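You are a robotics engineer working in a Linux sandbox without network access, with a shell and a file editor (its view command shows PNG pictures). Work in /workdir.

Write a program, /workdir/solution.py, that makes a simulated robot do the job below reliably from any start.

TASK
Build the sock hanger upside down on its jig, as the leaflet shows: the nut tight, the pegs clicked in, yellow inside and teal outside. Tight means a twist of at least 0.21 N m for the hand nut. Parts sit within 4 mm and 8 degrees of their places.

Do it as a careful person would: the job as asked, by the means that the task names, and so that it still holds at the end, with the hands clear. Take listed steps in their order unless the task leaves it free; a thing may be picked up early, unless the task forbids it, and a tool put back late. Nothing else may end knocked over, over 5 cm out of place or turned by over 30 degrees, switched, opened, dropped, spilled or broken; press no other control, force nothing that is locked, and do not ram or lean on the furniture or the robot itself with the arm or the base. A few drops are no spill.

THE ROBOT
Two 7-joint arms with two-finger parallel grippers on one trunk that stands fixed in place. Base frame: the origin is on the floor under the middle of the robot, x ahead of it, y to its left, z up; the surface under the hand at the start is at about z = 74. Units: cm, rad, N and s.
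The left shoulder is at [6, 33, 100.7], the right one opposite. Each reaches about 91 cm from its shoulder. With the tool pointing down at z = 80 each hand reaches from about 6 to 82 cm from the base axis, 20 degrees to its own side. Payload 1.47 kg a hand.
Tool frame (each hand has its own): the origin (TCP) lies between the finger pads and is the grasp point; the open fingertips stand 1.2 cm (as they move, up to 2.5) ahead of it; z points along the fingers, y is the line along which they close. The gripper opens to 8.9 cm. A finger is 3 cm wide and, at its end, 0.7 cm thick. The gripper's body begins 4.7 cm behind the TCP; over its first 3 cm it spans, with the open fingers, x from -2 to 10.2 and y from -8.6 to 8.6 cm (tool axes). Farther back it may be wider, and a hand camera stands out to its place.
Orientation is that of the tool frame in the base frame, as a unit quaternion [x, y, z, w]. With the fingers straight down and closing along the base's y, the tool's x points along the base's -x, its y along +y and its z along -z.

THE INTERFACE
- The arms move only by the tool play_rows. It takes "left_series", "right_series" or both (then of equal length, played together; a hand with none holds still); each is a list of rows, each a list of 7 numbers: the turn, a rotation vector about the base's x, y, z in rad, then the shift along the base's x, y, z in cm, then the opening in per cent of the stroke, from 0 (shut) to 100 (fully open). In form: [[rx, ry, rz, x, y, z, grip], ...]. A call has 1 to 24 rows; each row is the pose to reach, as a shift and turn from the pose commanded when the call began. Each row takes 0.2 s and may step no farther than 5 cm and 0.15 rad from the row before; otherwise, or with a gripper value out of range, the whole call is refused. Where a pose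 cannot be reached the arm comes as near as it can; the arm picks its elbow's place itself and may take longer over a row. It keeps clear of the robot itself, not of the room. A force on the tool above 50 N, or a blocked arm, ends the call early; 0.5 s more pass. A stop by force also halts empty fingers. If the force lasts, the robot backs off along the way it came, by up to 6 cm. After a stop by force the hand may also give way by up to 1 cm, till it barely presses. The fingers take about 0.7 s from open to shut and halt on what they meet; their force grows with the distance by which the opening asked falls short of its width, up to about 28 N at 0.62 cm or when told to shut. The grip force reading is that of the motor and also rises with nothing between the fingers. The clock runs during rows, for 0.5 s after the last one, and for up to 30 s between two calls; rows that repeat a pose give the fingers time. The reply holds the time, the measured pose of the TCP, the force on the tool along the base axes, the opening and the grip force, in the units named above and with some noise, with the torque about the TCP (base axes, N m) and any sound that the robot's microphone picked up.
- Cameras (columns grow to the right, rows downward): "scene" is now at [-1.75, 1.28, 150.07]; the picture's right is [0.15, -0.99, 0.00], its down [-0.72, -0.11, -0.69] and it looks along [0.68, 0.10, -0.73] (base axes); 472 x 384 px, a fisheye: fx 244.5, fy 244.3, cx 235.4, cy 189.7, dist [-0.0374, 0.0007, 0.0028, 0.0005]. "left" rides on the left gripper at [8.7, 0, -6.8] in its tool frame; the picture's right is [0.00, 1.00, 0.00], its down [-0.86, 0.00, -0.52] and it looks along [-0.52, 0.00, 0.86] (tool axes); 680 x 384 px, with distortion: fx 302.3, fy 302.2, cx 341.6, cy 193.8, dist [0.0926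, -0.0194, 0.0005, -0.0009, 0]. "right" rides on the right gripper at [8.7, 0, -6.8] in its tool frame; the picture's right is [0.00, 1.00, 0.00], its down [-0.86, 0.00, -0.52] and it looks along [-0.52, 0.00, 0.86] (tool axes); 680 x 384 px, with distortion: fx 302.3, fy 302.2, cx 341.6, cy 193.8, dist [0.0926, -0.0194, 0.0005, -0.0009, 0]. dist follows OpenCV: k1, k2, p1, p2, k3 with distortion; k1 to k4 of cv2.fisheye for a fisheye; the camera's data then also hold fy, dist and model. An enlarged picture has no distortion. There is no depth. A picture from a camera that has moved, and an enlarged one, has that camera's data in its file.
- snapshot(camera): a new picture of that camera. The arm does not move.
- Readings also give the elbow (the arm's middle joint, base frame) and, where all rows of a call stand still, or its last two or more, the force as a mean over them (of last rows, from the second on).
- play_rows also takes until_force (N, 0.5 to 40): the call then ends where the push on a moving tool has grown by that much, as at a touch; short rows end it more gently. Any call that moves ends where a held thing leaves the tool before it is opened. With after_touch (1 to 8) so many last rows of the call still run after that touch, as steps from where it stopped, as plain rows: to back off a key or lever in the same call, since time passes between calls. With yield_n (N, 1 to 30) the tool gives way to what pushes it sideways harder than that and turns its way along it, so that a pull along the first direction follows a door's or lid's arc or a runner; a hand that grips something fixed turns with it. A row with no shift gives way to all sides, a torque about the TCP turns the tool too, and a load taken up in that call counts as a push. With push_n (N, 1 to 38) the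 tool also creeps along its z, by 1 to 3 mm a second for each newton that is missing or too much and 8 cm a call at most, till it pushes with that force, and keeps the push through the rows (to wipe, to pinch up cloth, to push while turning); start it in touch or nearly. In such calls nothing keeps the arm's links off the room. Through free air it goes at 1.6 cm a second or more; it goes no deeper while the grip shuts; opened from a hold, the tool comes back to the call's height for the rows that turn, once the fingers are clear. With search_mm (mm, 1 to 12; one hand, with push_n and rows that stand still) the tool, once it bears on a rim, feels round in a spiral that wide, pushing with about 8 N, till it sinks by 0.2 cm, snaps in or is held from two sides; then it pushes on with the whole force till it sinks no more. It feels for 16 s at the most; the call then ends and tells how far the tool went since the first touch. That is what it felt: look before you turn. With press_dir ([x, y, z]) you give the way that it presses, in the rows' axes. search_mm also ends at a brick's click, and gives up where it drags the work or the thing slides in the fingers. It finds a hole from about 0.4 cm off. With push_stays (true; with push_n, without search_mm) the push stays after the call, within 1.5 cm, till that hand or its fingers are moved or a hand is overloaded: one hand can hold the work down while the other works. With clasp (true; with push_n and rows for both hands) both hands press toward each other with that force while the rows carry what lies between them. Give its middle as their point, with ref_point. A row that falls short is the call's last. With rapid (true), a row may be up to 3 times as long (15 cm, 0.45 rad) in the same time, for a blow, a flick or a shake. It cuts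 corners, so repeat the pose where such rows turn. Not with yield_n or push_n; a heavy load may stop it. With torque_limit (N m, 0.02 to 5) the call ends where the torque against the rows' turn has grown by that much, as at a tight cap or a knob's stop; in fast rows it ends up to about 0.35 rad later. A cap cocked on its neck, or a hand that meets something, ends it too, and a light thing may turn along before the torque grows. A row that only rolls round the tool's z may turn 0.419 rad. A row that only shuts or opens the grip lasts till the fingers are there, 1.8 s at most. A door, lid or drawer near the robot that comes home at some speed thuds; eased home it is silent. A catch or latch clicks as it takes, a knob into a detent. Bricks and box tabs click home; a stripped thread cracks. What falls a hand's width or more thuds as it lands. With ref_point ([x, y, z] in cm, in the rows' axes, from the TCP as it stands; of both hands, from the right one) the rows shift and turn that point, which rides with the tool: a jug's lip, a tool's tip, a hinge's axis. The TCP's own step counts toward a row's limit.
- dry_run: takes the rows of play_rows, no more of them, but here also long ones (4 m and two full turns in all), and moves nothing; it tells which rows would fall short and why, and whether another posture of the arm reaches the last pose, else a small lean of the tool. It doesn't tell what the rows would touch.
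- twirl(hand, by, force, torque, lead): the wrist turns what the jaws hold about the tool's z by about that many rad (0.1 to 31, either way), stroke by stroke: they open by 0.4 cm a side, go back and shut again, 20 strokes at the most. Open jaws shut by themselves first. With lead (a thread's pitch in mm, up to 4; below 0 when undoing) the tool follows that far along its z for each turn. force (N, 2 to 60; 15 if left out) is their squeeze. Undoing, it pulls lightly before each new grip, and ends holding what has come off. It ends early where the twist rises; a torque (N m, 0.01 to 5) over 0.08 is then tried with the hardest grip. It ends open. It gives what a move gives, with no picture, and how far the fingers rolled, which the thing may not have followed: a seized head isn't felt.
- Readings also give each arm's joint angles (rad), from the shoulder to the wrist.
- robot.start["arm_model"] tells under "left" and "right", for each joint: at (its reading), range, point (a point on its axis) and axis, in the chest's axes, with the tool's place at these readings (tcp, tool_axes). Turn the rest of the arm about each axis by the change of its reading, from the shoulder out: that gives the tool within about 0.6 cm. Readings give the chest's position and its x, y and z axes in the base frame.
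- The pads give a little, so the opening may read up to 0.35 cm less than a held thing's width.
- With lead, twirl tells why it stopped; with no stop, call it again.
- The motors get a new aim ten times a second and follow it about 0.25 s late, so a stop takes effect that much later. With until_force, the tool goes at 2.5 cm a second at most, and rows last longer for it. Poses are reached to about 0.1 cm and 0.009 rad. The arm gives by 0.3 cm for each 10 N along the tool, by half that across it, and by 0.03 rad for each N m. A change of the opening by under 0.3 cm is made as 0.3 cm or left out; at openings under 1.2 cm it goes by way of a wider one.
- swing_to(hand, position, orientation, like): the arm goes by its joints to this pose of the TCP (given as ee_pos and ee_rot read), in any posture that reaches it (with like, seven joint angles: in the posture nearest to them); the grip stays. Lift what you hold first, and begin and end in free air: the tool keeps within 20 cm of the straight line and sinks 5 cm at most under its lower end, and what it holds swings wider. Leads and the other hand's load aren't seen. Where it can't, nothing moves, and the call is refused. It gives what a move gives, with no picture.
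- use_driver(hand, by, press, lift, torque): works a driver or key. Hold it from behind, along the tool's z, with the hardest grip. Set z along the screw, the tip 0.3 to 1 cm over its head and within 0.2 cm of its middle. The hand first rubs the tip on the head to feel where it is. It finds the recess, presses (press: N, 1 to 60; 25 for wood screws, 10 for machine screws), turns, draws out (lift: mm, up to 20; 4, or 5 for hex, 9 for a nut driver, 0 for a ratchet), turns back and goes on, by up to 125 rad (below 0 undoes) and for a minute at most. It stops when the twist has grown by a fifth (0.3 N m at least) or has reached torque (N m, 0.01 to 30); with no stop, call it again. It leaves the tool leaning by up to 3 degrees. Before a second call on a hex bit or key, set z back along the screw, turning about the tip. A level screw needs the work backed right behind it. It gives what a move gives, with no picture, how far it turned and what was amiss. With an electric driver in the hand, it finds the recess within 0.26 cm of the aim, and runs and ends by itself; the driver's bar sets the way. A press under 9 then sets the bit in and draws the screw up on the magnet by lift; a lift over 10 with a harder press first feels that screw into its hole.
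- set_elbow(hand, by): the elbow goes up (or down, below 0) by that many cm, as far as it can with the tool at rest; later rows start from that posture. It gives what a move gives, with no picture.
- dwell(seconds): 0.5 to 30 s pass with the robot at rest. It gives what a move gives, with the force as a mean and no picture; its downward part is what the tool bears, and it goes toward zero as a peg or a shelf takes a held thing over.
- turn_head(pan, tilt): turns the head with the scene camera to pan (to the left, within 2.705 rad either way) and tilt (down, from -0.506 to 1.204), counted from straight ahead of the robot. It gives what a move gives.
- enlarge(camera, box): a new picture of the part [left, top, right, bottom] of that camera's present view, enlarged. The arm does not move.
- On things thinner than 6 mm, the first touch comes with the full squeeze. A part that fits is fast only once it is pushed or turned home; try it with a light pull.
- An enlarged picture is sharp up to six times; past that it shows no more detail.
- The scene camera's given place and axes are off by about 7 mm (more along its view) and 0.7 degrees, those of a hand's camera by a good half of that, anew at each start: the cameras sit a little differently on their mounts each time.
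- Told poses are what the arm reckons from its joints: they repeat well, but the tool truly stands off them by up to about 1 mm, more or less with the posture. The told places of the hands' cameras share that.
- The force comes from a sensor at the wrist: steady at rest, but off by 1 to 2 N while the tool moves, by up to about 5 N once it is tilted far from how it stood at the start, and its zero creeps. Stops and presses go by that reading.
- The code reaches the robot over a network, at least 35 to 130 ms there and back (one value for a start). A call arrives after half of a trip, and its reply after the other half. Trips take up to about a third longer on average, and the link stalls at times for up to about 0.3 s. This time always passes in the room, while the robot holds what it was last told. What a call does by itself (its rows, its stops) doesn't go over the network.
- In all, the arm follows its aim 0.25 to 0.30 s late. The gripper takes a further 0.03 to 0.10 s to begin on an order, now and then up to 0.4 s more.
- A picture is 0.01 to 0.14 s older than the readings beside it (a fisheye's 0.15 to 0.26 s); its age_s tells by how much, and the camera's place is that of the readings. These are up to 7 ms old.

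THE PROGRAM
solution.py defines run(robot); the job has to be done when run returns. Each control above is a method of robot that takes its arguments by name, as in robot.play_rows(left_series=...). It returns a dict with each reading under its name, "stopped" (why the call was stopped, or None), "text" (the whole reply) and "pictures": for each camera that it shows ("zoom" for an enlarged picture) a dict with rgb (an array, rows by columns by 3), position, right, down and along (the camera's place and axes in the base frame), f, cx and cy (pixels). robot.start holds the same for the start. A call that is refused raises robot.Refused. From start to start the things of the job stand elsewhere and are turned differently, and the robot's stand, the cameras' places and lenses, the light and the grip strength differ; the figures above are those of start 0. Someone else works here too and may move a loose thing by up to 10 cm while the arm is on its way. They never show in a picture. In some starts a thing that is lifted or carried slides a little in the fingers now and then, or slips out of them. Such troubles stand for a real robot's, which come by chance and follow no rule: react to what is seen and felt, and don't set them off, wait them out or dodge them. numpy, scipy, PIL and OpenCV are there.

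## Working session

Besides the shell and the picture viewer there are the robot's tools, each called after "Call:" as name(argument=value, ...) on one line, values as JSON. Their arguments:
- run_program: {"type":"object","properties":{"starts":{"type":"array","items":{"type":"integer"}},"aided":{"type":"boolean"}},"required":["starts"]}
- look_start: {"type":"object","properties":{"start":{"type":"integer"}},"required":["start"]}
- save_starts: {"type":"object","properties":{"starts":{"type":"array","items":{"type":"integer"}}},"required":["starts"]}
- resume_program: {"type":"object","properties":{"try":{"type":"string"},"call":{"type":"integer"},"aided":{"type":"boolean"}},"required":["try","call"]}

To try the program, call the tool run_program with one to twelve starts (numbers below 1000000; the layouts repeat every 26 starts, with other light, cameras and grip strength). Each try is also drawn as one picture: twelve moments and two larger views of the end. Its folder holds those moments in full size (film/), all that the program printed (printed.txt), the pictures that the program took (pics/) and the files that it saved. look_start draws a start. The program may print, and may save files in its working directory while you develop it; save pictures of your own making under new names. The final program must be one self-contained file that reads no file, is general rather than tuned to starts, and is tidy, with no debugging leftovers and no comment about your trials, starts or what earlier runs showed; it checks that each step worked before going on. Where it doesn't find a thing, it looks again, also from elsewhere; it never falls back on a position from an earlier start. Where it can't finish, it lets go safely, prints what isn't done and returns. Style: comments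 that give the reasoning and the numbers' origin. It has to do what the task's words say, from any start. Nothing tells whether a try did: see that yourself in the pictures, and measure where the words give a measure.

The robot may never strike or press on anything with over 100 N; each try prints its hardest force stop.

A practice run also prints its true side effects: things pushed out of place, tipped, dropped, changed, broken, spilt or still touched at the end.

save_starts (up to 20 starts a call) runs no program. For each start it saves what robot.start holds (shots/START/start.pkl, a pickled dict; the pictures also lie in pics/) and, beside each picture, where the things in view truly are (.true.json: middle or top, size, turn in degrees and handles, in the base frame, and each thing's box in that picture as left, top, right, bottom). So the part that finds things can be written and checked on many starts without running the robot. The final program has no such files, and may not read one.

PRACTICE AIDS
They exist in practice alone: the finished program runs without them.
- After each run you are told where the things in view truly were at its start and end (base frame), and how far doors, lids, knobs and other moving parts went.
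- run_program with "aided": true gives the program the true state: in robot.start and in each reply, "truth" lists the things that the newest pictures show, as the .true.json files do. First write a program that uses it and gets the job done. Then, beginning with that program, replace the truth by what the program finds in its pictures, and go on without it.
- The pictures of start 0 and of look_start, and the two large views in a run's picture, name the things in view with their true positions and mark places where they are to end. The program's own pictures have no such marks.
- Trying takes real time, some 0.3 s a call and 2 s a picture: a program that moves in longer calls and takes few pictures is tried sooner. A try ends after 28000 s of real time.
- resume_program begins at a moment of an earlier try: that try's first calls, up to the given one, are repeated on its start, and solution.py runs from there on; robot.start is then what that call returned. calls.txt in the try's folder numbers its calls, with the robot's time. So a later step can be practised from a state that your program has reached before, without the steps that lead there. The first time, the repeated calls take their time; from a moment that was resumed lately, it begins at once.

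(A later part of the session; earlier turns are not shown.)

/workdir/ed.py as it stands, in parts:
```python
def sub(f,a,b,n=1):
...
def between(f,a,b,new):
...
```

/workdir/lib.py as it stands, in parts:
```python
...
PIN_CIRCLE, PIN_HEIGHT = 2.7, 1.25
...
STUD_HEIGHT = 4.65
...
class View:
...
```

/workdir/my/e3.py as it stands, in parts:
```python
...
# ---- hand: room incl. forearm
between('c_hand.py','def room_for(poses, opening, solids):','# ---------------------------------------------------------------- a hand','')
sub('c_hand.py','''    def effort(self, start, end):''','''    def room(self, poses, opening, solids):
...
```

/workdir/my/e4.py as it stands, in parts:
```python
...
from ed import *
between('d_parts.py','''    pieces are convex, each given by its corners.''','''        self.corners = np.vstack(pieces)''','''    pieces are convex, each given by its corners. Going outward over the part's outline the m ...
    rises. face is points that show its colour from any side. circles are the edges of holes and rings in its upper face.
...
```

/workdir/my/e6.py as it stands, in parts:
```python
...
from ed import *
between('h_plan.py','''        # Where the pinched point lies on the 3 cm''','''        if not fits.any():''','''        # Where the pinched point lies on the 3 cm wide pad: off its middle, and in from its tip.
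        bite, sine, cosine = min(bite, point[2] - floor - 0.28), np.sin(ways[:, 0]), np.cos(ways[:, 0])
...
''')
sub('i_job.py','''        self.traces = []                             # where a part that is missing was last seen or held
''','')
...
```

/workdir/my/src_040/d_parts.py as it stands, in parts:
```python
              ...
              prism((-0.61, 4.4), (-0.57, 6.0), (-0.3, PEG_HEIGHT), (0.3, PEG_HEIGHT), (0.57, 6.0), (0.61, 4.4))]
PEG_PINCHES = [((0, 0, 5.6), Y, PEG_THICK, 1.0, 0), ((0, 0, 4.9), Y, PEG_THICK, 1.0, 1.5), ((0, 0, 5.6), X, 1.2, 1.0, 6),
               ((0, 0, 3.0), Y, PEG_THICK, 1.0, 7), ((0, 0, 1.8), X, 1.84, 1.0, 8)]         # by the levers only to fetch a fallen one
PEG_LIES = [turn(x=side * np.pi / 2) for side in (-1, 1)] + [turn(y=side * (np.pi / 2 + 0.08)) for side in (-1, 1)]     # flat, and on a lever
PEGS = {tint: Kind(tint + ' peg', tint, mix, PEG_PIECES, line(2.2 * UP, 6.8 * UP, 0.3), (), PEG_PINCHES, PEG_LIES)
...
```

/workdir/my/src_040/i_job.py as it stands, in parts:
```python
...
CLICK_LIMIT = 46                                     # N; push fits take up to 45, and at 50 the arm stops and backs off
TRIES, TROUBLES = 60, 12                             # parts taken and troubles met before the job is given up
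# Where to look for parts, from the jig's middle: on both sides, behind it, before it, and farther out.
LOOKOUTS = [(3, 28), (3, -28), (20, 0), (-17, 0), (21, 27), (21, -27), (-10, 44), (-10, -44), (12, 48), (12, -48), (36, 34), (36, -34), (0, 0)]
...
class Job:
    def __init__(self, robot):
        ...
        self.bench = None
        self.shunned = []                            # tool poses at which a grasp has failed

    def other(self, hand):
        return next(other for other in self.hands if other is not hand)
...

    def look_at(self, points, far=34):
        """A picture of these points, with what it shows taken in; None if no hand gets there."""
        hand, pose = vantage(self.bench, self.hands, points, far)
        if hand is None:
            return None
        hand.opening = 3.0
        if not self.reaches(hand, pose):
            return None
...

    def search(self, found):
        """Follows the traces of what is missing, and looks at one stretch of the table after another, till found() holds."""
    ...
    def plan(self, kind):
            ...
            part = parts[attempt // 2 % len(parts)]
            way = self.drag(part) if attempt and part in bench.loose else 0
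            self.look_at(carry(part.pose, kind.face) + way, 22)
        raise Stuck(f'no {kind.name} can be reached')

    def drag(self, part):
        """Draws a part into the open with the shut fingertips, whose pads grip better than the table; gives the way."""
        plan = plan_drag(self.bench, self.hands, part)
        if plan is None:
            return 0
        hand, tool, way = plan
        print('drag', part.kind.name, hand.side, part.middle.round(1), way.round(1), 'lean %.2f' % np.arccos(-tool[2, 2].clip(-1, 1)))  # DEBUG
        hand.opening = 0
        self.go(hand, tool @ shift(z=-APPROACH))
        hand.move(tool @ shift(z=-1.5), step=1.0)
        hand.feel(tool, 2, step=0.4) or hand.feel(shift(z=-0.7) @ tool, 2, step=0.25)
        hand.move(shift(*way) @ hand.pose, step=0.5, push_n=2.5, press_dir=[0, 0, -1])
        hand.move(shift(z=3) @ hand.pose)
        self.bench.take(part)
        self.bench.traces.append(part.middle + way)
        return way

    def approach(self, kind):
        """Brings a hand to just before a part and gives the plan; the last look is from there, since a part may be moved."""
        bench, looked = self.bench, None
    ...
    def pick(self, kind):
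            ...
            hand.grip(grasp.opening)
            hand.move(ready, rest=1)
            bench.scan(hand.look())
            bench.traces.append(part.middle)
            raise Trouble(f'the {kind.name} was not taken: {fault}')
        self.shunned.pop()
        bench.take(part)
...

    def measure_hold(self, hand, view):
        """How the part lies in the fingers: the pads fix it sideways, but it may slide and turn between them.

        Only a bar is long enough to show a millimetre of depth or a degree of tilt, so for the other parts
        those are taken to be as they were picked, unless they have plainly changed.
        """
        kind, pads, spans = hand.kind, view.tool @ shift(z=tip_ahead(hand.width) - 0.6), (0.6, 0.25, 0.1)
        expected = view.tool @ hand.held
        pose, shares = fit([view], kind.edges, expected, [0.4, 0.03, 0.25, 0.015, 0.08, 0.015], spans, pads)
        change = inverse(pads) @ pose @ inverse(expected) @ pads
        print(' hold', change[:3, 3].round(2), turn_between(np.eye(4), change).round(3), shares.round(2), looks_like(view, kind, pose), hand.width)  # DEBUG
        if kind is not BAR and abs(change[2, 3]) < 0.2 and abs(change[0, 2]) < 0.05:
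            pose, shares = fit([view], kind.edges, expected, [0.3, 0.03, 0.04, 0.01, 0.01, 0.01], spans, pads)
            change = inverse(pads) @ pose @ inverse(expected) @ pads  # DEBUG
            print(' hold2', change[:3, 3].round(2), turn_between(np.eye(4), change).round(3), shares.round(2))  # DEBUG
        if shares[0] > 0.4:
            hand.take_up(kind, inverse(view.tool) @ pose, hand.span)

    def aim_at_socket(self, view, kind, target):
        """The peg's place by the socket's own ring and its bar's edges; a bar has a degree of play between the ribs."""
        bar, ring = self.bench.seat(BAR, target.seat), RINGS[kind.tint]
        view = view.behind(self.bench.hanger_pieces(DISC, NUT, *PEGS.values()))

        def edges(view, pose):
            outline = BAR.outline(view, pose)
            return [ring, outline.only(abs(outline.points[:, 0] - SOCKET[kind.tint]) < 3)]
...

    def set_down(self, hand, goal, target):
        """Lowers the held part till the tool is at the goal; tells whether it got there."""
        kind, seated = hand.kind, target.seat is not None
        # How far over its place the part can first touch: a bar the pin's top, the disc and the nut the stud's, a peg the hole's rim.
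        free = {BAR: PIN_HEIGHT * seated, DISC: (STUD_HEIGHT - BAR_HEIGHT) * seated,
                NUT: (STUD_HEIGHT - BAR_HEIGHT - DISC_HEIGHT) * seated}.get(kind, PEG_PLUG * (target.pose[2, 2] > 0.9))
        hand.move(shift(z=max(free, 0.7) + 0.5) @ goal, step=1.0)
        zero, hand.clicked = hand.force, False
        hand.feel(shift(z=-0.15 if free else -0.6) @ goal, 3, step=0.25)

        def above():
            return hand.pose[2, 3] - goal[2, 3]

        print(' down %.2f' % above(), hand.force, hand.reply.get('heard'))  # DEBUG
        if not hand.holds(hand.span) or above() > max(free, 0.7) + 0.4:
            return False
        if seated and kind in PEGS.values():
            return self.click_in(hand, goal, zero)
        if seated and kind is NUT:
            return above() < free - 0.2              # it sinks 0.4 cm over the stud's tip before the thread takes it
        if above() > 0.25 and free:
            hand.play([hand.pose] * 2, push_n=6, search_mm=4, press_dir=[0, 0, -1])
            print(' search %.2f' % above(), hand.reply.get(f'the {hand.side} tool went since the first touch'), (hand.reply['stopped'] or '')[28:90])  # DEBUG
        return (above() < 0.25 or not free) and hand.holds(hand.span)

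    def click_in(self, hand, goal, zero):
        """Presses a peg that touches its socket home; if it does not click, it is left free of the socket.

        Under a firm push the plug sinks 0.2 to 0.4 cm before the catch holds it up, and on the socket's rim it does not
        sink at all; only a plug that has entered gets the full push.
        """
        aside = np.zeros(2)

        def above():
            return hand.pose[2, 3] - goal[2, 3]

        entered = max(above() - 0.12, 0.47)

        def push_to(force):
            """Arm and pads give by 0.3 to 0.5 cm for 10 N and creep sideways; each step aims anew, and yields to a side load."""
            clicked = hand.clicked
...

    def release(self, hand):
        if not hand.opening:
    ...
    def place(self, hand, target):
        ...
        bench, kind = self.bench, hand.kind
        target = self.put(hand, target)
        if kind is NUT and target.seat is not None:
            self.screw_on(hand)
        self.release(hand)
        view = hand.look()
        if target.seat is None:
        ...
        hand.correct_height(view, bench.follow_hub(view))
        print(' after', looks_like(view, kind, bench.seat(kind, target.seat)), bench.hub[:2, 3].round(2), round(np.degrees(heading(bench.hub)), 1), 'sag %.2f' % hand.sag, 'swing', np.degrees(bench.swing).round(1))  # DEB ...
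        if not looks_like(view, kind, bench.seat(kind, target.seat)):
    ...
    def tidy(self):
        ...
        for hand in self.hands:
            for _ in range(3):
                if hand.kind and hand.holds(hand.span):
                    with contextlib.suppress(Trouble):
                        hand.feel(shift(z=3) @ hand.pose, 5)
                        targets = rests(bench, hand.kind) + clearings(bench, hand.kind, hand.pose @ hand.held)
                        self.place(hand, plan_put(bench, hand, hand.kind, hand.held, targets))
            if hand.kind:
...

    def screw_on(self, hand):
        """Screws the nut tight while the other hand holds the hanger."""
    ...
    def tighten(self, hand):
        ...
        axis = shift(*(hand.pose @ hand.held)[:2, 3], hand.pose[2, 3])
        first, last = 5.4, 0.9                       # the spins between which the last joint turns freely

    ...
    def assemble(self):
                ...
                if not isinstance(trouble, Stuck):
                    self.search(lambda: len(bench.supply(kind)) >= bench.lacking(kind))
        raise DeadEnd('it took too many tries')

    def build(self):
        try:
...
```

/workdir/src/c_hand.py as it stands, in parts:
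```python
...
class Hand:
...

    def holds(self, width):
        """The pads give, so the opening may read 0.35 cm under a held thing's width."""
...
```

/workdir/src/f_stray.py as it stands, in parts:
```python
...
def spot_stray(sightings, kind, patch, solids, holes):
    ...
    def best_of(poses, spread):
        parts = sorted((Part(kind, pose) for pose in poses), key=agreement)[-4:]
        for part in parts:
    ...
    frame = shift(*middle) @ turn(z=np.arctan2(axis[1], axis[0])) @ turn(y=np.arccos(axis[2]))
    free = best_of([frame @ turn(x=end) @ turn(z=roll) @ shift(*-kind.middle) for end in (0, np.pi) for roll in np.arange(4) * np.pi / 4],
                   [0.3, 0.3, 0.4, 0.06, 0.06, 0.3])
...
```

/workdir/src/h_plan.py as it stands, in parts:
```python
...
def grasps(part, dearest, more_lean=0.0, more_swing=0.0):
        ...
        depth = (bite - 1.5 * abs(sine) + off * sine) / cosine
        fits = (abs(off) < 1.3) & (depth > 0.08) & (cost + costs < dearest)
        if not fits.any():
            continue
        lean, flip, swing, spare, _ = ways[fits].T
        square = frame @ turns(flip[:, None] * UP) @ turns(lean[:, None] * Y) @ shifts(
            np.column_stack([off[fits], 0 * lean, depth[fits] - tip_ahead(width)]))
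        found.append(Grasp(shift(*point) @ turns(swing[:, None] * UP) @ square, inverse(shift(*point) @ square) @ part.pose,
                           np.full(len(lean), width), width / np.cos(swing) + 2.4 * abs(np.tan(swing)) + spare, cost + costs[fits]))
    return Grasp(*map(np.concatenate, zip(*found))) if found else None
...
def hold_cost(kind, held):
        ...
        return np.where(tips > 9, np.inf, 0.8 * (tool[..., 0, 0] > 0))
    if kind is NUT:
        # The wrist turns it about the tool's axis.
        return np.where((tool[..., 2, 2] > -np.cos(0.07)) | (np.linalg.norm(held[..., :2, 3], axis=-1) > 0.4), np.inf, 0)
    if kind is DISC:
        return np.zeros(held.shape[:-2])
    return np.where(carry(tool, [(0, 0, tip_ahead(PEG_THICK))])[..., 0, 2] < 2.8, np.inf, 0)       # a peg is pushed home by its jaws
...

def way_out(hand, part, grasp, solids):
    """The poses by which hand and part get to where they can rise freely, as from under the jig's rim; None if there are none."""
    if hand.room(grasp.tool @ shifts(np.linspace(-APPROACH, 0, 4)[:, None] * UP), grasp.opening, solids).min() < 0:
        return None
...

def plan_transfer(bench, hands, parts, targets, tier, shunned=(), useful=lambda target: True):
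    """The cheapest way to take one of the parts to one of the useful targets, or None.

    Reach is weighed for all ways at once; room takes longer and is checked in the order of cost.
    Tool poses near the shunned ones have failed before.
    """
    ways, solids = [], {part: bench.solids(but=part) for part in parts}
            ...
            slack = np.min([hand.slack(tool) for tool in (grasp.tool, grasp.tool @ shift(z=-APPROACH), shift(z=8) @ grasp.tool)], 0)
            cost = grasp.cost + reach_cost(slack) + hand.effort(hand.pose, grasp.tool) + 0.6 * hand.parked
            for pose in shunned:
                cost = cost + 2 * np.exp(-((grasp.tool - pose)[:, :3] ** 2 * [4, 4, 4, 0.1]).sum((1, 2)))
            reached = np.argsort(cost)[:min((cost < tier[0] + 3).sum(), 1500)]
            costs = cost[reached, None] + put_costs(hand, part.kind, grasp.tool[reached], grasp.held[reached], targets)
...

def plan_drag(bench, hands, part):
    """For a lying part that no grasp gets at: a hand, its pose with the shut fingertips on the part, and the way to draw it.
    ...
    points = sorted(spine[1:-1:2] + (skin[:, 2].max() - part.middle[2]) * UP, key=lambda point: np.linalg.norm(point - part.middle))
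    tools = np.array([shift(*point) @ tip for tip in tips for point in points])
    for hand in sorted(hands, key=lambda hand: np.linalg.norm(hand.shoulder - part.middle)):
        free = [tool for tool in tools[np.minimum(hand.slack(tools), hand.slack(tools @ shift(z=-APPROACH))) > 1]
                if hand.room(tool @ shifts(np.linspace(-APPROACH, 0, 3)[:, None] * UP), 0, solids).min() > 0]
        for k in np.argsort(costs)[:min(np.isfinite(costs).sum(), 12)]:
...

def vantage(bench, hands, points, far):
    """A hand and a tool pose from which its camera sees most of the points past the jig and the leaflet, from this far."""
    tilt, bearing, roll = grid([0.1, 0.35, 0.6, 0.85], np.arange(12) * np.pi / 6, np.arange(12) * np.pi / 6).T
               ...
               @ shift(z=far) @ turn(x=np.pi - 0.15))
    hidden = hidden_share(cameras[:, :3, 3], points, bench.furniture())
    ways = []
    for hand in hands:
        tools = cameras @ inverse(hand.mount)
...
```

```bash
cd /workdir && python3 - <<'E'
from ed import *
# ---- strays
sub('f_stray.py','''        parts = sorted((Part(kind, pose) for pose in poses), key=agreement)[-4:]''','''        parts = sorted((Part(kind, pose @ shift(z=along)) for pose in poses for along in (-0.7, 0, 0.7)), key=agreement)[-5:]''')
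sub('f_stray.py','''for end in (0, np.pi) for roll in np.arange(4) * np.pi / 4],''','''for end in (0, np.pi) for roll in np.arange(4) * np.pi / 4],''')
# ---- pinches
between('d_parts.py','PEG_PINCHES =','PEG_LIES =','''# A peg is held by its jaws; only to fetch a dropped one also by their edges, by the levers, or end to end.
PEG_PINCHES = [((0, 0, 5.6), Y, PEG_THICK, 1.0, 0), ((0, 0, 4.9), Y, PEG_THICK, 1.0, 1.5)] + [
    (z * UP, axis, width, bite, cost + 1 - bite) for bite in (1.0, 0.3) for z, axis, width, cost in (
        (5.6, Y, PEG_THICK, 6), (5.6, X, 1.2, 6), (3.0, Y, PEG_THICK, 7), (1.8, X, 1.84, 8), (PEG_HEIGHT / 2, UP, PEG_HEIGHT, 8))]
''')
sub('h_plan.py','''        fits = (abs(off) < 1.3) & (depth > 0.08) & (cost + costs < dearest)
        if not fits.any():
            continue
        lean, flip, swing, spare, _ = ways[fits].T
''','''        openings = width / np.cos(ways[:, 2]) + 2.4 * abs(np.tan(ways[:, 2])) + ways[:, 3]
        fits = (abs(off) < 1.3) & (depth > 0.08) & (openings < STROKE + 0.15) & (cost + costs < dearest)
        if not fits.any():
            continue
        lean, flip, swing = ways[fits, :3].T
''')
sub('h_plan.py','''np.full(len(lean), width), width / np.cos(swing) + 2.4 * abs(np.tan(swing)) + spare, cost + costs[fits]))''','''np.full(len(lean), width), np.minimum(openings[fits], STROKE), cost + costs[fits]))''')
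sub('h_plan.py','''def way_out(hand, part, grasp, solids):''','''def way_in(tool):
    """The poses by which a hand comes down from above and then goes along its fingers to this one."""
    ready = tool @ shift(z=-APPROACH)
    return np.vstack([shifts(np.array([9, 5, 2])[:, None] * UP) @ ready, ready @ shifts(np.linspace(0, APPROACH, 4)[:, None] * UP)])


def way_out(hand, part, grasp, solids):''')
sub('h_plan.py','''hand.room(grasp.tool @ shifts(np.linspace(-APPROACH, 0, 4)[:, None] * UP), grasp.opening, solids)''','''hand.room(way_in(grasp.tool), grasp.opening, solids)''')
sub('h_plan.py','''def plan_transfer(bench, hands, parts, targets, tier, shunned=(), useful=lambda target: True):''','''def shun_cost(tools, shunned):
    """Tool poses within about 3 cm and 0.35 rad of one that has failed are avoided, and ruled out after a second failure."""
    failures = sum((np.exp(-((tools - pose)[:, :3] ** 2 * [4, 4, 4, 0.1]).sum((1, 2))) for pose in shunned), np.zeros(len(tools)))
    return np.where(failures > 1.2, np.inf, 3 * failures)


def plan_transfer(bench, hands, parts, targets, tier, shunned=(), useful=lambda target: True):''')
sub('h_plan.py','''    Reach is weighed for all ways at once; room takes longer and is checked in the order of cost.
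    Tool poses near the shunned ones have failed before.
''','''    Reach is weighed for all ways at once; room takes longer and is checked in the order of cost.
''')
sub('h_plan.py','''            cost = grasp.cost + reach_cost(slack) + hand.effort(hand.pose, grasp.tool) + 0.6 * hand.parked
            for pose in shunned:
                cost = cost + 2 * np.exp(-((grasp.tool - pose)[:, :3] ** 2 * [4, 4, 4, 0.1]).sum((1, 2)))
''','''            cost = grasp.cost + shun_cost(grasp.tool, shunned) + reach_cost(slack) + hand.effort(hand.pose, grasp.tool) + 0.6 * hand.parked
''')
sub('h_plan.py','def plan_drag(bench, hands, part):','def plan_drag(bench, hands, part, shunned):')
sub('h_plan.py','''    tools = np.array([shift(*point) @ tip for tip in tips for point in points])
''','''    tools = np.array([shift(*point) @ tip for tip in tips for point in points])
    tools = tools[shun_cost(tools, shunned) < 1.5]
''')
sub('h_plan.py','''                if hand.room(tool @ shifts(np.linspace(-APPROACH, 0, 3)[:, None] * UP), 0, solids).min() > 0]''','''                if hand.room(way_in(tool), 0, solids).min() > 0]''')
sub('h_plan.py','''def vantage(bench, hands, points, far):
    """A hand and a tool pose from which its camera sees most of the points past the jig and the leaflet, from this far."""''','''def vantage(bench, hands, points, far, screens, last_eye):
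    """A hand and a tool pose from which its camera sees most of the points past the screens, from this far, and not as last time."""''')
sub('h_plan.py','''    hidden = hidden_share(cameras[:, :3, 3], points, bench.furniture())
''','''    demerit = 5 * hidden_share(cameras[:, :3, 3], points, screens) + 1.5 * np.exp(-((cameras[:, :3, 3] - last_eye) ** 2).sum(1) / 10 ** 2)
''')
sub('h_plan.py','costs = 5 * hidden + tilt +','costs = demerit + tilt +')
# ---- the job
sub('i_job.py','''        self.shunned = []                            # tool poses at which a grasp has failed
''','''        self.shunned = []                            # tool poses at which a grasp has failed
        self.last_eye = np.zeros(3)
''')
sub('i_job.py','''    def look_at(self, points, far=34):
        """A picture of these points, with what it shows taken in; None if no hand gets there."""
        hand, pose = vantage(self.bench, self.hands, points, far)
        if hand is None:
            return None
        hand.opening = 3.0
''','''    def look_at(self, points, far=34, screens=()):
        """A picture of these points, with what it shows taken in; None if no hand gets there."""
        hand, pose = vantage(self.bench, self.hands, points, far, [*self.bench.furniture(), *screens], self.last_eye)
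        if hand is None:
            return None
        hand.opening, self.last_eye = 3.0, (pose @ hand.mount)[:3, 3]
''')
sub('i_job.py','''    def search(self, found):''','''    def study(self, part):
        """Looks closely at a loose part; a dropped peg's height and tilt only show from two sides."""
        screens = [solid for other in self.bench.racked() + self.bench.fitted() if distance(other.pose, part.pose) > 1 for solid in other.solids()]
        for _ in range(1 + (part.kind in PEGS.values())):
            self.look_at(carry(part.pose, part.kind.face), 22, screens)

    def search(self, found):''')
sub('i_job.py','''            way = self.drag(part) if attempt and part in bench.loose else 0
            self.look_at(carry(part.pose, kind.face) + way, 22)
''','''            self.study(self.drag(part) if attempt and part in bench.loose else part)
''')
between('i_job.py','    def drag(self, part):','    def approach(self, kind):','''    def drag(self, part):
        """Draws a part into the open with the shut fingertips, whose pads grip better than the table; gives it as it should then lie."""
        plan = plan_drag(self.bench, self.hands, part, self.shunned)
        if plan is None:
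            return part
        hand, tool, way = plan
        print('drag', part.kind.name, hand.side, part.middle.round(1), way.round(1), 'lean %.2f' % np.arccos(-tool[2, 2].clip(-1, 1)))  # DEBUG
        self.shunned.append(tool)                    # if the part is still there afterwards, this was no way to move it
        hand.opening = 0
        self.go(hand, tool @ shift(z=-APPROACH))
        hand.move(tool @ shift(z=-1.5), step=1.0)
        hand.feel(tool, 2, step=0.4) or hand.feel(shift(z=-0.7) @ tool, 2, step=0.25)
        hand.move(shift(*way) @ hand.pose, step=0.5, push_n=2.5, press_dir=[0, 0, -1])
        hand.move(shift(z=3) @ hand.pose)
        self.bench.take(part)
        self.bench.traces.append(part.middle + way)
        return Part(part.kind, shift(*way) @ part.pose)

''')
sub('i_job.py','''            hand.move(ready, rest=1)
            bench.scan(hand.look())
''','''            hand.move(ready, rest=1)
            if kind in PEGS.values():                # it may lean in its hole, or have been knocked over
                bench.take(part)
            bench.scan(hand.look())
''')
between('i_job.py','    def measure_hold(self, hand, view):','    def aim_at_socket(','''    def measure_hold(self, hand, view):
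        """How the part lies in the fingers: the pads fix it sideways, but it may slide and turn between them.

        Only a bar is long enough to show a millimetre of depth or a degree of tilt, so for the other parts
        those are taken to be as they were picked, unless they have plainly changed.
        """
        kind, pads, spans = hand.kind, view.tool @ shift(z=tip_ahead(hand.width) - 0.6), (0.6, 0.25, 0.1)
        expected, spread = view.tool @ hand.held, [0.4, 0.03, 0.25, 0.015, 0.08, 0.015]
        pose, shares = fit([view], kind.edges, expected, spread, spans, pads)
        if kind in PEGS.values() and shares[0] < 0.55:
            start = slip_between(self.bench.sighting(view, kind), kind, expected, pads)
            pose, shares = max((pose, shares), fit([view], kind.edges, start, spread, spans, pads), key=lambda fitted: fitted[1][0])
        change = inverse(pads) @ pose @ inverse(expected) @ pads
        print(' hold', change[:3, 3].round(2), turn_between(np.eye(4), change).round(3), shares.round(2), looks_like(view, kind, pose), hand.width)  # DEBUG
        if kind is not BAR and abs(change[2, 3]) < 0.25 and abs(change[0, 2]) < 0.06:
            pose, shares = fit([view], kind.edges, expected, [0.3, 0.03, 0.04, 0.01, 0.01, 0.01], spans, pads)
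            slide = (inverse(pads) @ pose @ inverse(expected) @ pads)[0, 3]
            print(' hold2 %.2f' % slide, shares.round(2))  # DEBUG
            if kind in PEGS.values() and abs(slide + 0.08) < 0.3:
                # Seen end on, a peg reads 0.08 cm short and scatters as much as its pick does, so the two are averaged.
                pose = shift(*pads[:3, 0] * (0.08 - slide) / 2) @ pose
        if shares[0] > 0.4:
            hand.take_up(kind, inverse(view.tool) @ pose, hand.span)

''')
open('src/f_stray.py','a').write('''

def slip_between(sighting, kind, pose, pads):
    """Roughly the pose of a held peg that has slid or turned far between the pads."""
    slips = grid(np.linspace(-1.8, 1.8, 13), np.linspace(-1.2, 1.2, 9), np.linspace(-0.9, 0.9, 19))
    poses = pads @ shifts(slips[:, :2] @ np.array([X, UP])) @ turns(slips[:, 2:] * Y) @ inverse(pads) @ pose
    return poses[(sighting.score(carry(poses, kind.spine)) - abs(slips) @ [0.3, 0.3, 1.0]).argmax()]
''')
between('i_job.py','    def set_down(self, hand, goal, target):','    def release(self, hand):','''    def set_down(self, hand, goal, target):
        """Lowers the held part till the tool is at the goal; tells whether it got there."""
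        kind, seated = hand.kind, target.seat is not None
        # How far over its place the part can first touch: a bar the pin's top, the disc and the nut the stud's, a peg the hole's rim.
        free = {BAR: PIN_HEIGHT * seated, DISC: (STUD_HEIGHT - BAR_HEIGHT) * seated,
                NUT: (STUD_HEIGHT - BAR_HEIGHT - DISC_HEIGHT) * seated}.get(kind, PEG_PLUG * (target.pose[2, 2] > 0.9))
        hand.move(shift(z=max(free, 0.7) + 0.5) @ goal, step=1.0)
        zero, hand.clicked = hand.force, False
        # The nut comes down most slowly: its thread takes hold with a jerk that can shake the hanger.
        hand.feel(shift(z=-0.15 if free else -0.6) @ goal, 3, step=0.1 if seated and kind is NUT else 0.25)
        print(' down %.2f' % hand.above(goal), hand.force, hand.reply.get('heard'))  # DEBUG
        if not hand.holds(hand.span):
            return False
        if seated and kind is NUT:                   # it sinks 0.4 cm over the stud's tip before the thread takes it
            return 0.5 < hand.above(goal) < free - 0.2 or self.caught(hand, zero)
        if hand.above(goal) > max(free, 0.7) + 0.4:
            return False
        if seated and kind in PEGS.values():
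            return self.click_in(hand, goal, zero)
        if hand.above(goal) > 0.25 and free:
            hand.play([hand.pose] * 2, push_n=6, search_mm=4, press_dir=[0, 0, -1])
            print(' search %.2f' % hand.above(goal), hand.reply.get(f'the {hand.side} tool went since the first touch'), (hand.reply['stopped'] or '')[28:90])  # DEBUG
        return (hand.above(goal) < 0.25 or not free) and hand.holds(hand.span)

    @staticmethod
    def caught(hand, zero):
        """Whether the held part is fast on the hanger, which weighs 2.5 N and would follow it out of the jig; if so it is set back."""
        start = hand.pose
        hand.move(shift(z=0.6) @ start, step=0.15, rest=3)
        print(' caught?', (hand.force - zero).round(2))  # DEBUG
        if hand.force[2] > zero[2] - 0.8:
            return False
        hand.move(start, step=0.15)
        return True

    def click_in(self, hand, goal, zero):
        """Presses a peg that touches its bar home, and tells whether it clicked.

        Under 13 N a plug that has entered sinks by 0.15 cm or more, and one on the socket's rim does not sink at all.
        That one may still slip in as the load comes off; else it is set on a little aside. A sliding search would spin the hub.
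        """
        for peck in PECKS:
            aim = shift(*peck @ np.array([np.cross(goal[:3, 1], UP), goal[:3, 1]])) @ goal
            if any(peck):
                hand.play([shift(z=0.35) @ hand.pose, shift(z=hand.above(goal) + 0.35) @ aim])
                hand.feel(shift(z=-0.15) @ aim, 3, step=0.25)
                print(' peck %.2f' % hand.above(goal), peck)  # DEBUG
            touch = hand.above(goal)
            if touch < 0.15 and not hand.clicked or not hand.holds(hand.span):
                return False                         # it has missed the bar
            for force in (13, 3):
                if hand.above(goal) > touch - 0.1 and not hand.clicked:
                    self.push(hand, aim, zero, force, touch)
            if hand.clicked or hand.above(goal) < touch - 0.1:
                self.push(hand, aim, zero, CLICK_LIMIT, touch)
                self.push(hand, aim, zero, 3, touch)
                return hand.clicked or self.caught(hand, zero)
        return False

    @staticmethod
    def push(hand, aim, zero, force, touch):
        """Brings the load on a peg to this force, unless it clicks, or sinks by the plug's whole length without a click.

        Arm and pads give by 0.3 to 0.5 cm for 10 N and creep sideways; each step aims anew, and yields to a side load.
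        """
        aside = (hand.pose - aim)[:2, 3] / 2
        for _ in range(12):
            load = hand.force - zero
            if abs(force - load[2]) < 2.5 or force > load[2] and (hand.clicked or hand.above(aim) < touch - PEG_PLUG):
                break
            aside = np.clip(aside + 0.012 * load[:2], -0.25, 0.25)
            depth = np.clip((0.05 if load[2] < 20 else 0.032) * (force - load[2]), -1.0, 0.7 if load[2] < 5 else 0.45)
            hand.play([shift(*aside, hand.above(aim) - depth * part) @ aim for part in (0.5, 1, 1, 1)])
            print('  push %.2f' % hand.above(aim), (hand.force - zero).round(1), (hand.pose - aim)[:2, 3].round(2), hand.reply.get('heard') or '', hand.reply['stopped'] or '')  # DEBUG

''')
sub('c_hand.py','''    def holds(self, width):''','''    def above(self, pose):
        return self.pose[2, 3] - pose[2, 3]

    def holds(self, width):''')
sub('i_job.py','''TRIES, TROUBLES = 60, 12 ''','''TRIES, TROUBLES = 60, 16 ''')
sub('i_job.py','''# Where to look for parts''','''# Where to set a plug on, along the pads and across them; the socket's chamfer draws it in from 0.2 cm off.
PECKS = np.array([(0, 0), (0.22, 0), (-0.22, 0), (0, 0.22), (0, -0.22), (0.3, 0.22), (-0.3, -0.22), (0.3, -0.22), (-0.3, 0.22), (0.48, 0), (-0.48, 0)])
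# Where to look for parts''')
sub('i_job.py','''        target = self.put(hand, target)
        if kind is NUT and target.seat is not None:
            self.screw_on(hand)
        self.release(hand)
''','''        target = self.put(hand, target)
        grip, held = hand.pose, hand.held
        self.release(hand)
''')
sub('i_job.py','''        print(' after', looks_like''','''        if kind is NUT:
            self.screw_on(hand, grip, held)
            view = hand.look()
            bench.follow_hub(view)
        print(' after', looks_like''')
sub('i_job.py','''            for _ in range(3):
                if hand.kind and hand.holds(hand.span):
                    with contextlib.suppress(Trouble):
                        hand.feel(shift(z=3) @ hand.pose, 5)
                        targets = rests(bench, hand.kind) + clearings(bench, hand.kind, hand.pose @ hand.held)
''','''            for attempt in range(3):
                if hand.kind and hand.holds(hand.span):
                    with contextlib.suppress(Trouble):
                        hand.feel(shift(z=3) @ hand.pose, 5)
                        targets = ([] if attempt == 1 else rests(bench, hand.kind)) + clearings(bench, hand.kind, hand.pose @ hand.held)
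''')
between('i_job.py','    def screw_on(self, hand):','        first, last = 5.4','''    def screw_on(self, hand, grip, held):
        """Screws the nut tight while the other hand holds the hanger; it was let go on the stud's tip, with the tool at grip."""
        other = self.other(hand)
        for _ in range(3):
            try:
                back, turning = self.steady(other)
                break
            except Trouble as trouble:
                print('Trouble:', trouble)
                self.inspect()
                hand.opening = NUT_WIDTH + 1.2
                self.go(hand, shift(z=6) @ grip)
        else:
            raise DeadEnd('the hanger cannot be held, so the nut is not tight')
        try:
            hand.move(grip, step=1.0)
            hand.take_up(NUT, held, NUT_WIDTH)
            self.tighten(hand)
            self.release(hand)
        except Trouble:
            self.bench.filled[NUT].clear()
            raise
        finally:
            other.grip(2.9)
            other.move(back)
            self.park(other, turning)

    def tighten(self, hand):
        """Runs the nut down stroke by stroke, following the thread, and tightens it by the wrist's torque reading."""
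        axis = shift(*(hand.pose @ hand.held)[:2, 3], hand.pose[2, 3])
''')
sub('i_job.py','''                    self.search(lambda: len(bench.supply(kind)) >= bench.lacking(kind))
''','''                    self.search(lambda: len(bench.supply(kind)) >= bench.lacking(kind))
                    for peg in [part for part in bench.loose if part.kind is kind and kind in PEGS.values()]:
                        self.study(peg)
''')
E
./build.sh; sed -n 1,200p mock.py | head -90
```

```text
from dev import *
import types,time,sys
lay=pickle.load(open('my/lay.pkl','rb')); sc=pickle.load(open('my/scene.pkl','rb'))
def bench_of(s,hd=0.3):
    st=pickle.load(open(f'shots/{s}/start.pkl','rb')); rb=types.SimpleNamespace(start=st)
    hub,lf=sc[s]; hub=np.r_[hub[:2]-[.3,0],JIG_TOP]; B=Bench(hub,lf); B.hub=B.hub@turn(z=hd); B.slots=[]; pegs=[]
    for t in lay[s][1]:
        c=np.array(t['centre']); p=shift(*c)@turn(z=np.radians(t['yaw']))
        if 'arm' in t['name']: B.loose.append(Part(BAR,p@shift(-6.2,0,.7)))
        elif 'disc' in t['name']: B.loose.append(Part(DISC,p@shift(z=.8)))
        elif 'nut' in t['name']: B.loose.append(Part(NUT,p@shift(z=.7)))
        elif 'peg' in t['name']: pegs.append((p@shift(z=-3.6),t['name'].split()[0]))
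    best=None
    for f in (0,np.pi):
        for sl,n in rack_slots():
            if n!=pegs[0][1]: continue
            R=pegs[0][0]@turn(z=f)@inverse(sl)
            e=sum(min(distance(R@q,p) for q,m in rack_slots() if m==k) for p,k in pegs)
            if best is None or e<best[0]: best=e,R
    B.rack=best[1]; B.rack[2,3]=PEG_IN_RACK; B.slots=rack_slots(); B.rack_lost=False
    return [Hand(rb,'left'),Hand(rb,'right')],B
if __name__=='__main__':
  for s in map(int,sys.argv[1:]):
    hands,B=bench_of(s,0.3+s); o=[]; t0=time.time()
    for kind in NEEDED:
        while B.lacking(kind) and B.supply(kind):
            t=time.time()
            P=plan_next(B,hands,B.supply(kind),())
            if P is None: o.append(f'!!{kind.name}x{len(B.supply(kind))}'); break
            B.take(P.part); g=P.grasp; P.hand.pose=shift(z=6)@P.target.pose@inverse(g.held)
            for h in hands: h.parked=h is not P.hand
            lean=np.arccos(min(1,-g.tool[2,2])); sw=np.linalg.norm(turn_between(g.tool@g.held,P.part.pose)); aside=np.linalg.norm((P.way_out[1]-g.tool)[:2,3])
            x=inverse(g.held)@[0,0,2.5,1]
            o.append(kind.name[0]+P.hand.side[0].upper()+(f'l{lean:.2f}' if lean>.01 else '')+(f's{sw:.1f}' if sw>.01 else '')+(f'a{aside:.0f}' if aside>.01 else '')+('X' if abs(g.held[1,1])<.5 and 'peg' in kind.name else '')+('>rest' if P.target.seat is None else '*' if 'peg' in kind.name and abs(np.sin(heading(P.target.pose)-heading(B.hub)-P.target.seat*np.pi/3))>.1 else '')+(f'({time.time()-t:.0f}s)' if time.time()-t>3 else ''))
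            if P.target.seat is None: B.loose.append(Part(kind,P.target.pose))
            else: B.filled[kind].add(P.target.seat)
    print(s,' '.join(o),'%.0fs'%(time.time()-t0),flush=True)
```

```bash
cd /workdir; ls; ls src my runs | head -150; wc -l src/*; cat build.sh; cat rec.py
```

```text
__pycache__
base.py
build.sh
c2.py
c3.py
c4.py
c5.py
cal1.py
dev.py
ed.py
evb.py
ex1.py
ex2.py
ex3.py
ex4.py
ex5.py
ex6.py
ex7.py
exlib.py
feas.py
fg.py
geo.py
lay.py
lay2.py
lib.py
mock.py
mont.py
my
p.sh
pics
rec.py
res.sh
runs
shots
solution.py
src
start0
sum.py
sw.py
t.py
t2.py
t3.py
tools_show.py
top.py
tr.py
why.py
my:
a.png
a.txt
b.png
b.txt
bend.pkl
bend.py
bend2.py
cal0.npy
cl.py
col.pkl
col.py
col2.py
col3.py
dr.pkl
dr.py
dr2.py
dr3.py
e1.py
e1.txt
e2.py
e2.txt
e3.py
e4.py
e5.py
e6.py
evb2.py
evb3.py
evb4.py
evb5.py
evm.py
ex.py
lay.pkl
m.png
m0.png
m1.png
m1.txt
m2.png
m2.txt
m_new.txt
m_old.txt
mock2.py
p1.py
pb.pkl
pb.py
pb2.py
pegstat.py
pg.py
pq.py
ps.py
ps2.py
ps3.py
r204.py
scene.pkl
sl.py
slip.py
src_022
src_023
src_024
src_029
src_032
src_033
src_040
st.py
state.py
sy.py
t1.py
t2.py
t3.py
t4.py
t9.py
td.py
v1.py
v2.py
v3.py
x1.py
x2.py
x3.py
x3b.py
x3m.py
x3p.py
xd.py
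xn.py
xn1.py

runs:
003_start0
004_start0
005_start0
007_start0
008_start0
009_start0
010_start0
011_start0
012_start0
013_start0
014_start0
015_start0
016_start0
016_start1
017_start0
018_start0
018_start1
019_start1
019_start3
020_start1
021_start1
022_start1
023_start12
023_start15
023_start18
023_start20
023_start23
023_start5
023_start6
023_start8
024_start0
025_start109
025_start110
025_start112
025_start116
025_start117
025_start118
025_start119
025_start122
025_start123
025_start124
025_start127
025_start128
026_start109
026_start116
027_start106
027_start107
027_start110
027_start112
027_start117
027_start118
027_start119
027_start122
027_start123
027_start124
027_start127
027_start128
028_start106
029_start5
029_start6
030_start106
030_start112
031_start106
031_start112
   142 src/a_head.py
   197 src/b_view.py
   323 src/c_hand.py
   124 src/d_parts.py
    71 src/e_jig.py
   234 src/f_spot.py
   108 src/f_stray.py
   262 src/g_bench.py
   313 src/h_plan.py
   617 src/i_job.py
  2391 total
#!/bin/bash
# usage: build.sh [extra dev file ...]
cd /workdir; cat src/[a-m]_*.py "$@" > solution.py; cat src/[a-m]_*.py > lib.py; python3 -m py_compile solution.py


import pickle as _pk, traceback as _tb, time as _tm
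_KINDS={k.name:k for k in NEEDED}
class Rec:
    def __init__(s,robot):
        s._r=robot; s.start=robot.start; s.Refused=robot.Refused; s.log=[('start',{},robot.start)]; s.states={}; s.base=0
        if '_STATE' in globals():
            st=_pk.loads(_STATE); s.base=st['call']; s.start=dict(s.dwell(seconds=0.5)); s.start['arm_model']=st['arm_model']
    def __getattr__(s,name):
        f=getattr(s._r,name)
        def g(**k):
            r=f(**k); s.log.append((name,k,r)); return r
        return g
def _dump(job):
    b=job.bench; R=job.robot; call=len(R.log)-1+R.base
    R.states[call]=_pk.dumps(dict(call=call,arm_model=R.start['arm_model'],hands=[(h.mount,h.sag,h.parked,h.opening) for h in job.hands],
        bench={k:v for k,v in b.__dict__.items() if k not in('loose','filled')},loose=[(p.kind.name,p.pose,p.range) for p in b.loose],filled={k.name:v for k,v in b.filled.items()}))
    return call
def _load(job):
    st=_pk.loads(_STATE); b=job.bench=Bench(np.zeros(3),np.eye(4)); b.__dict__.update(st['bench'])
    b.loose=[Part(_KINDS[n],p,r) for n,p,r in st['loose']]; b.filled={_KINDS[n]:v for n,v in st['filled'].items()}
    for h,(h.mount,h.sag,h.parked,h.opening) in zip(job.hands,st['hands']): h.note(h.reply)
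_transfer=Job.pick
def _tr(self,kind):
    print('@',_dump(self),kind.name,'cpu %.0f'%_tm.process_time()); return _transfer(self,kind)
Job.pick=_tr
if '_STATE' in globals(): Job.survey=_load
import builtins as _bi
_said=set()
_dbg=open('dbg.txt','w')
def print(*a):
    t=' '.join(map(str,a)); _dbg.write(t+'\n'); _dbg.flush()
    if t.startswith(('Trouble','No pic','Not fin','The sock','!')) and t[:40] not in _said and (len(_said)<12 or t[0]!='T'): _said.add(t[:40]); _bi.print(t[:150])
_run=run
def run(robot):
    robot=Rec(robot)
    try: _run(robot)
    except Exception: print('!',_tb.format_exc()[-1500:])
    finally:
        _pk.dump(robot.log,open('log.pkl','wb')); _pk.dump(robot.states,open('states.pkl','wb'))
```

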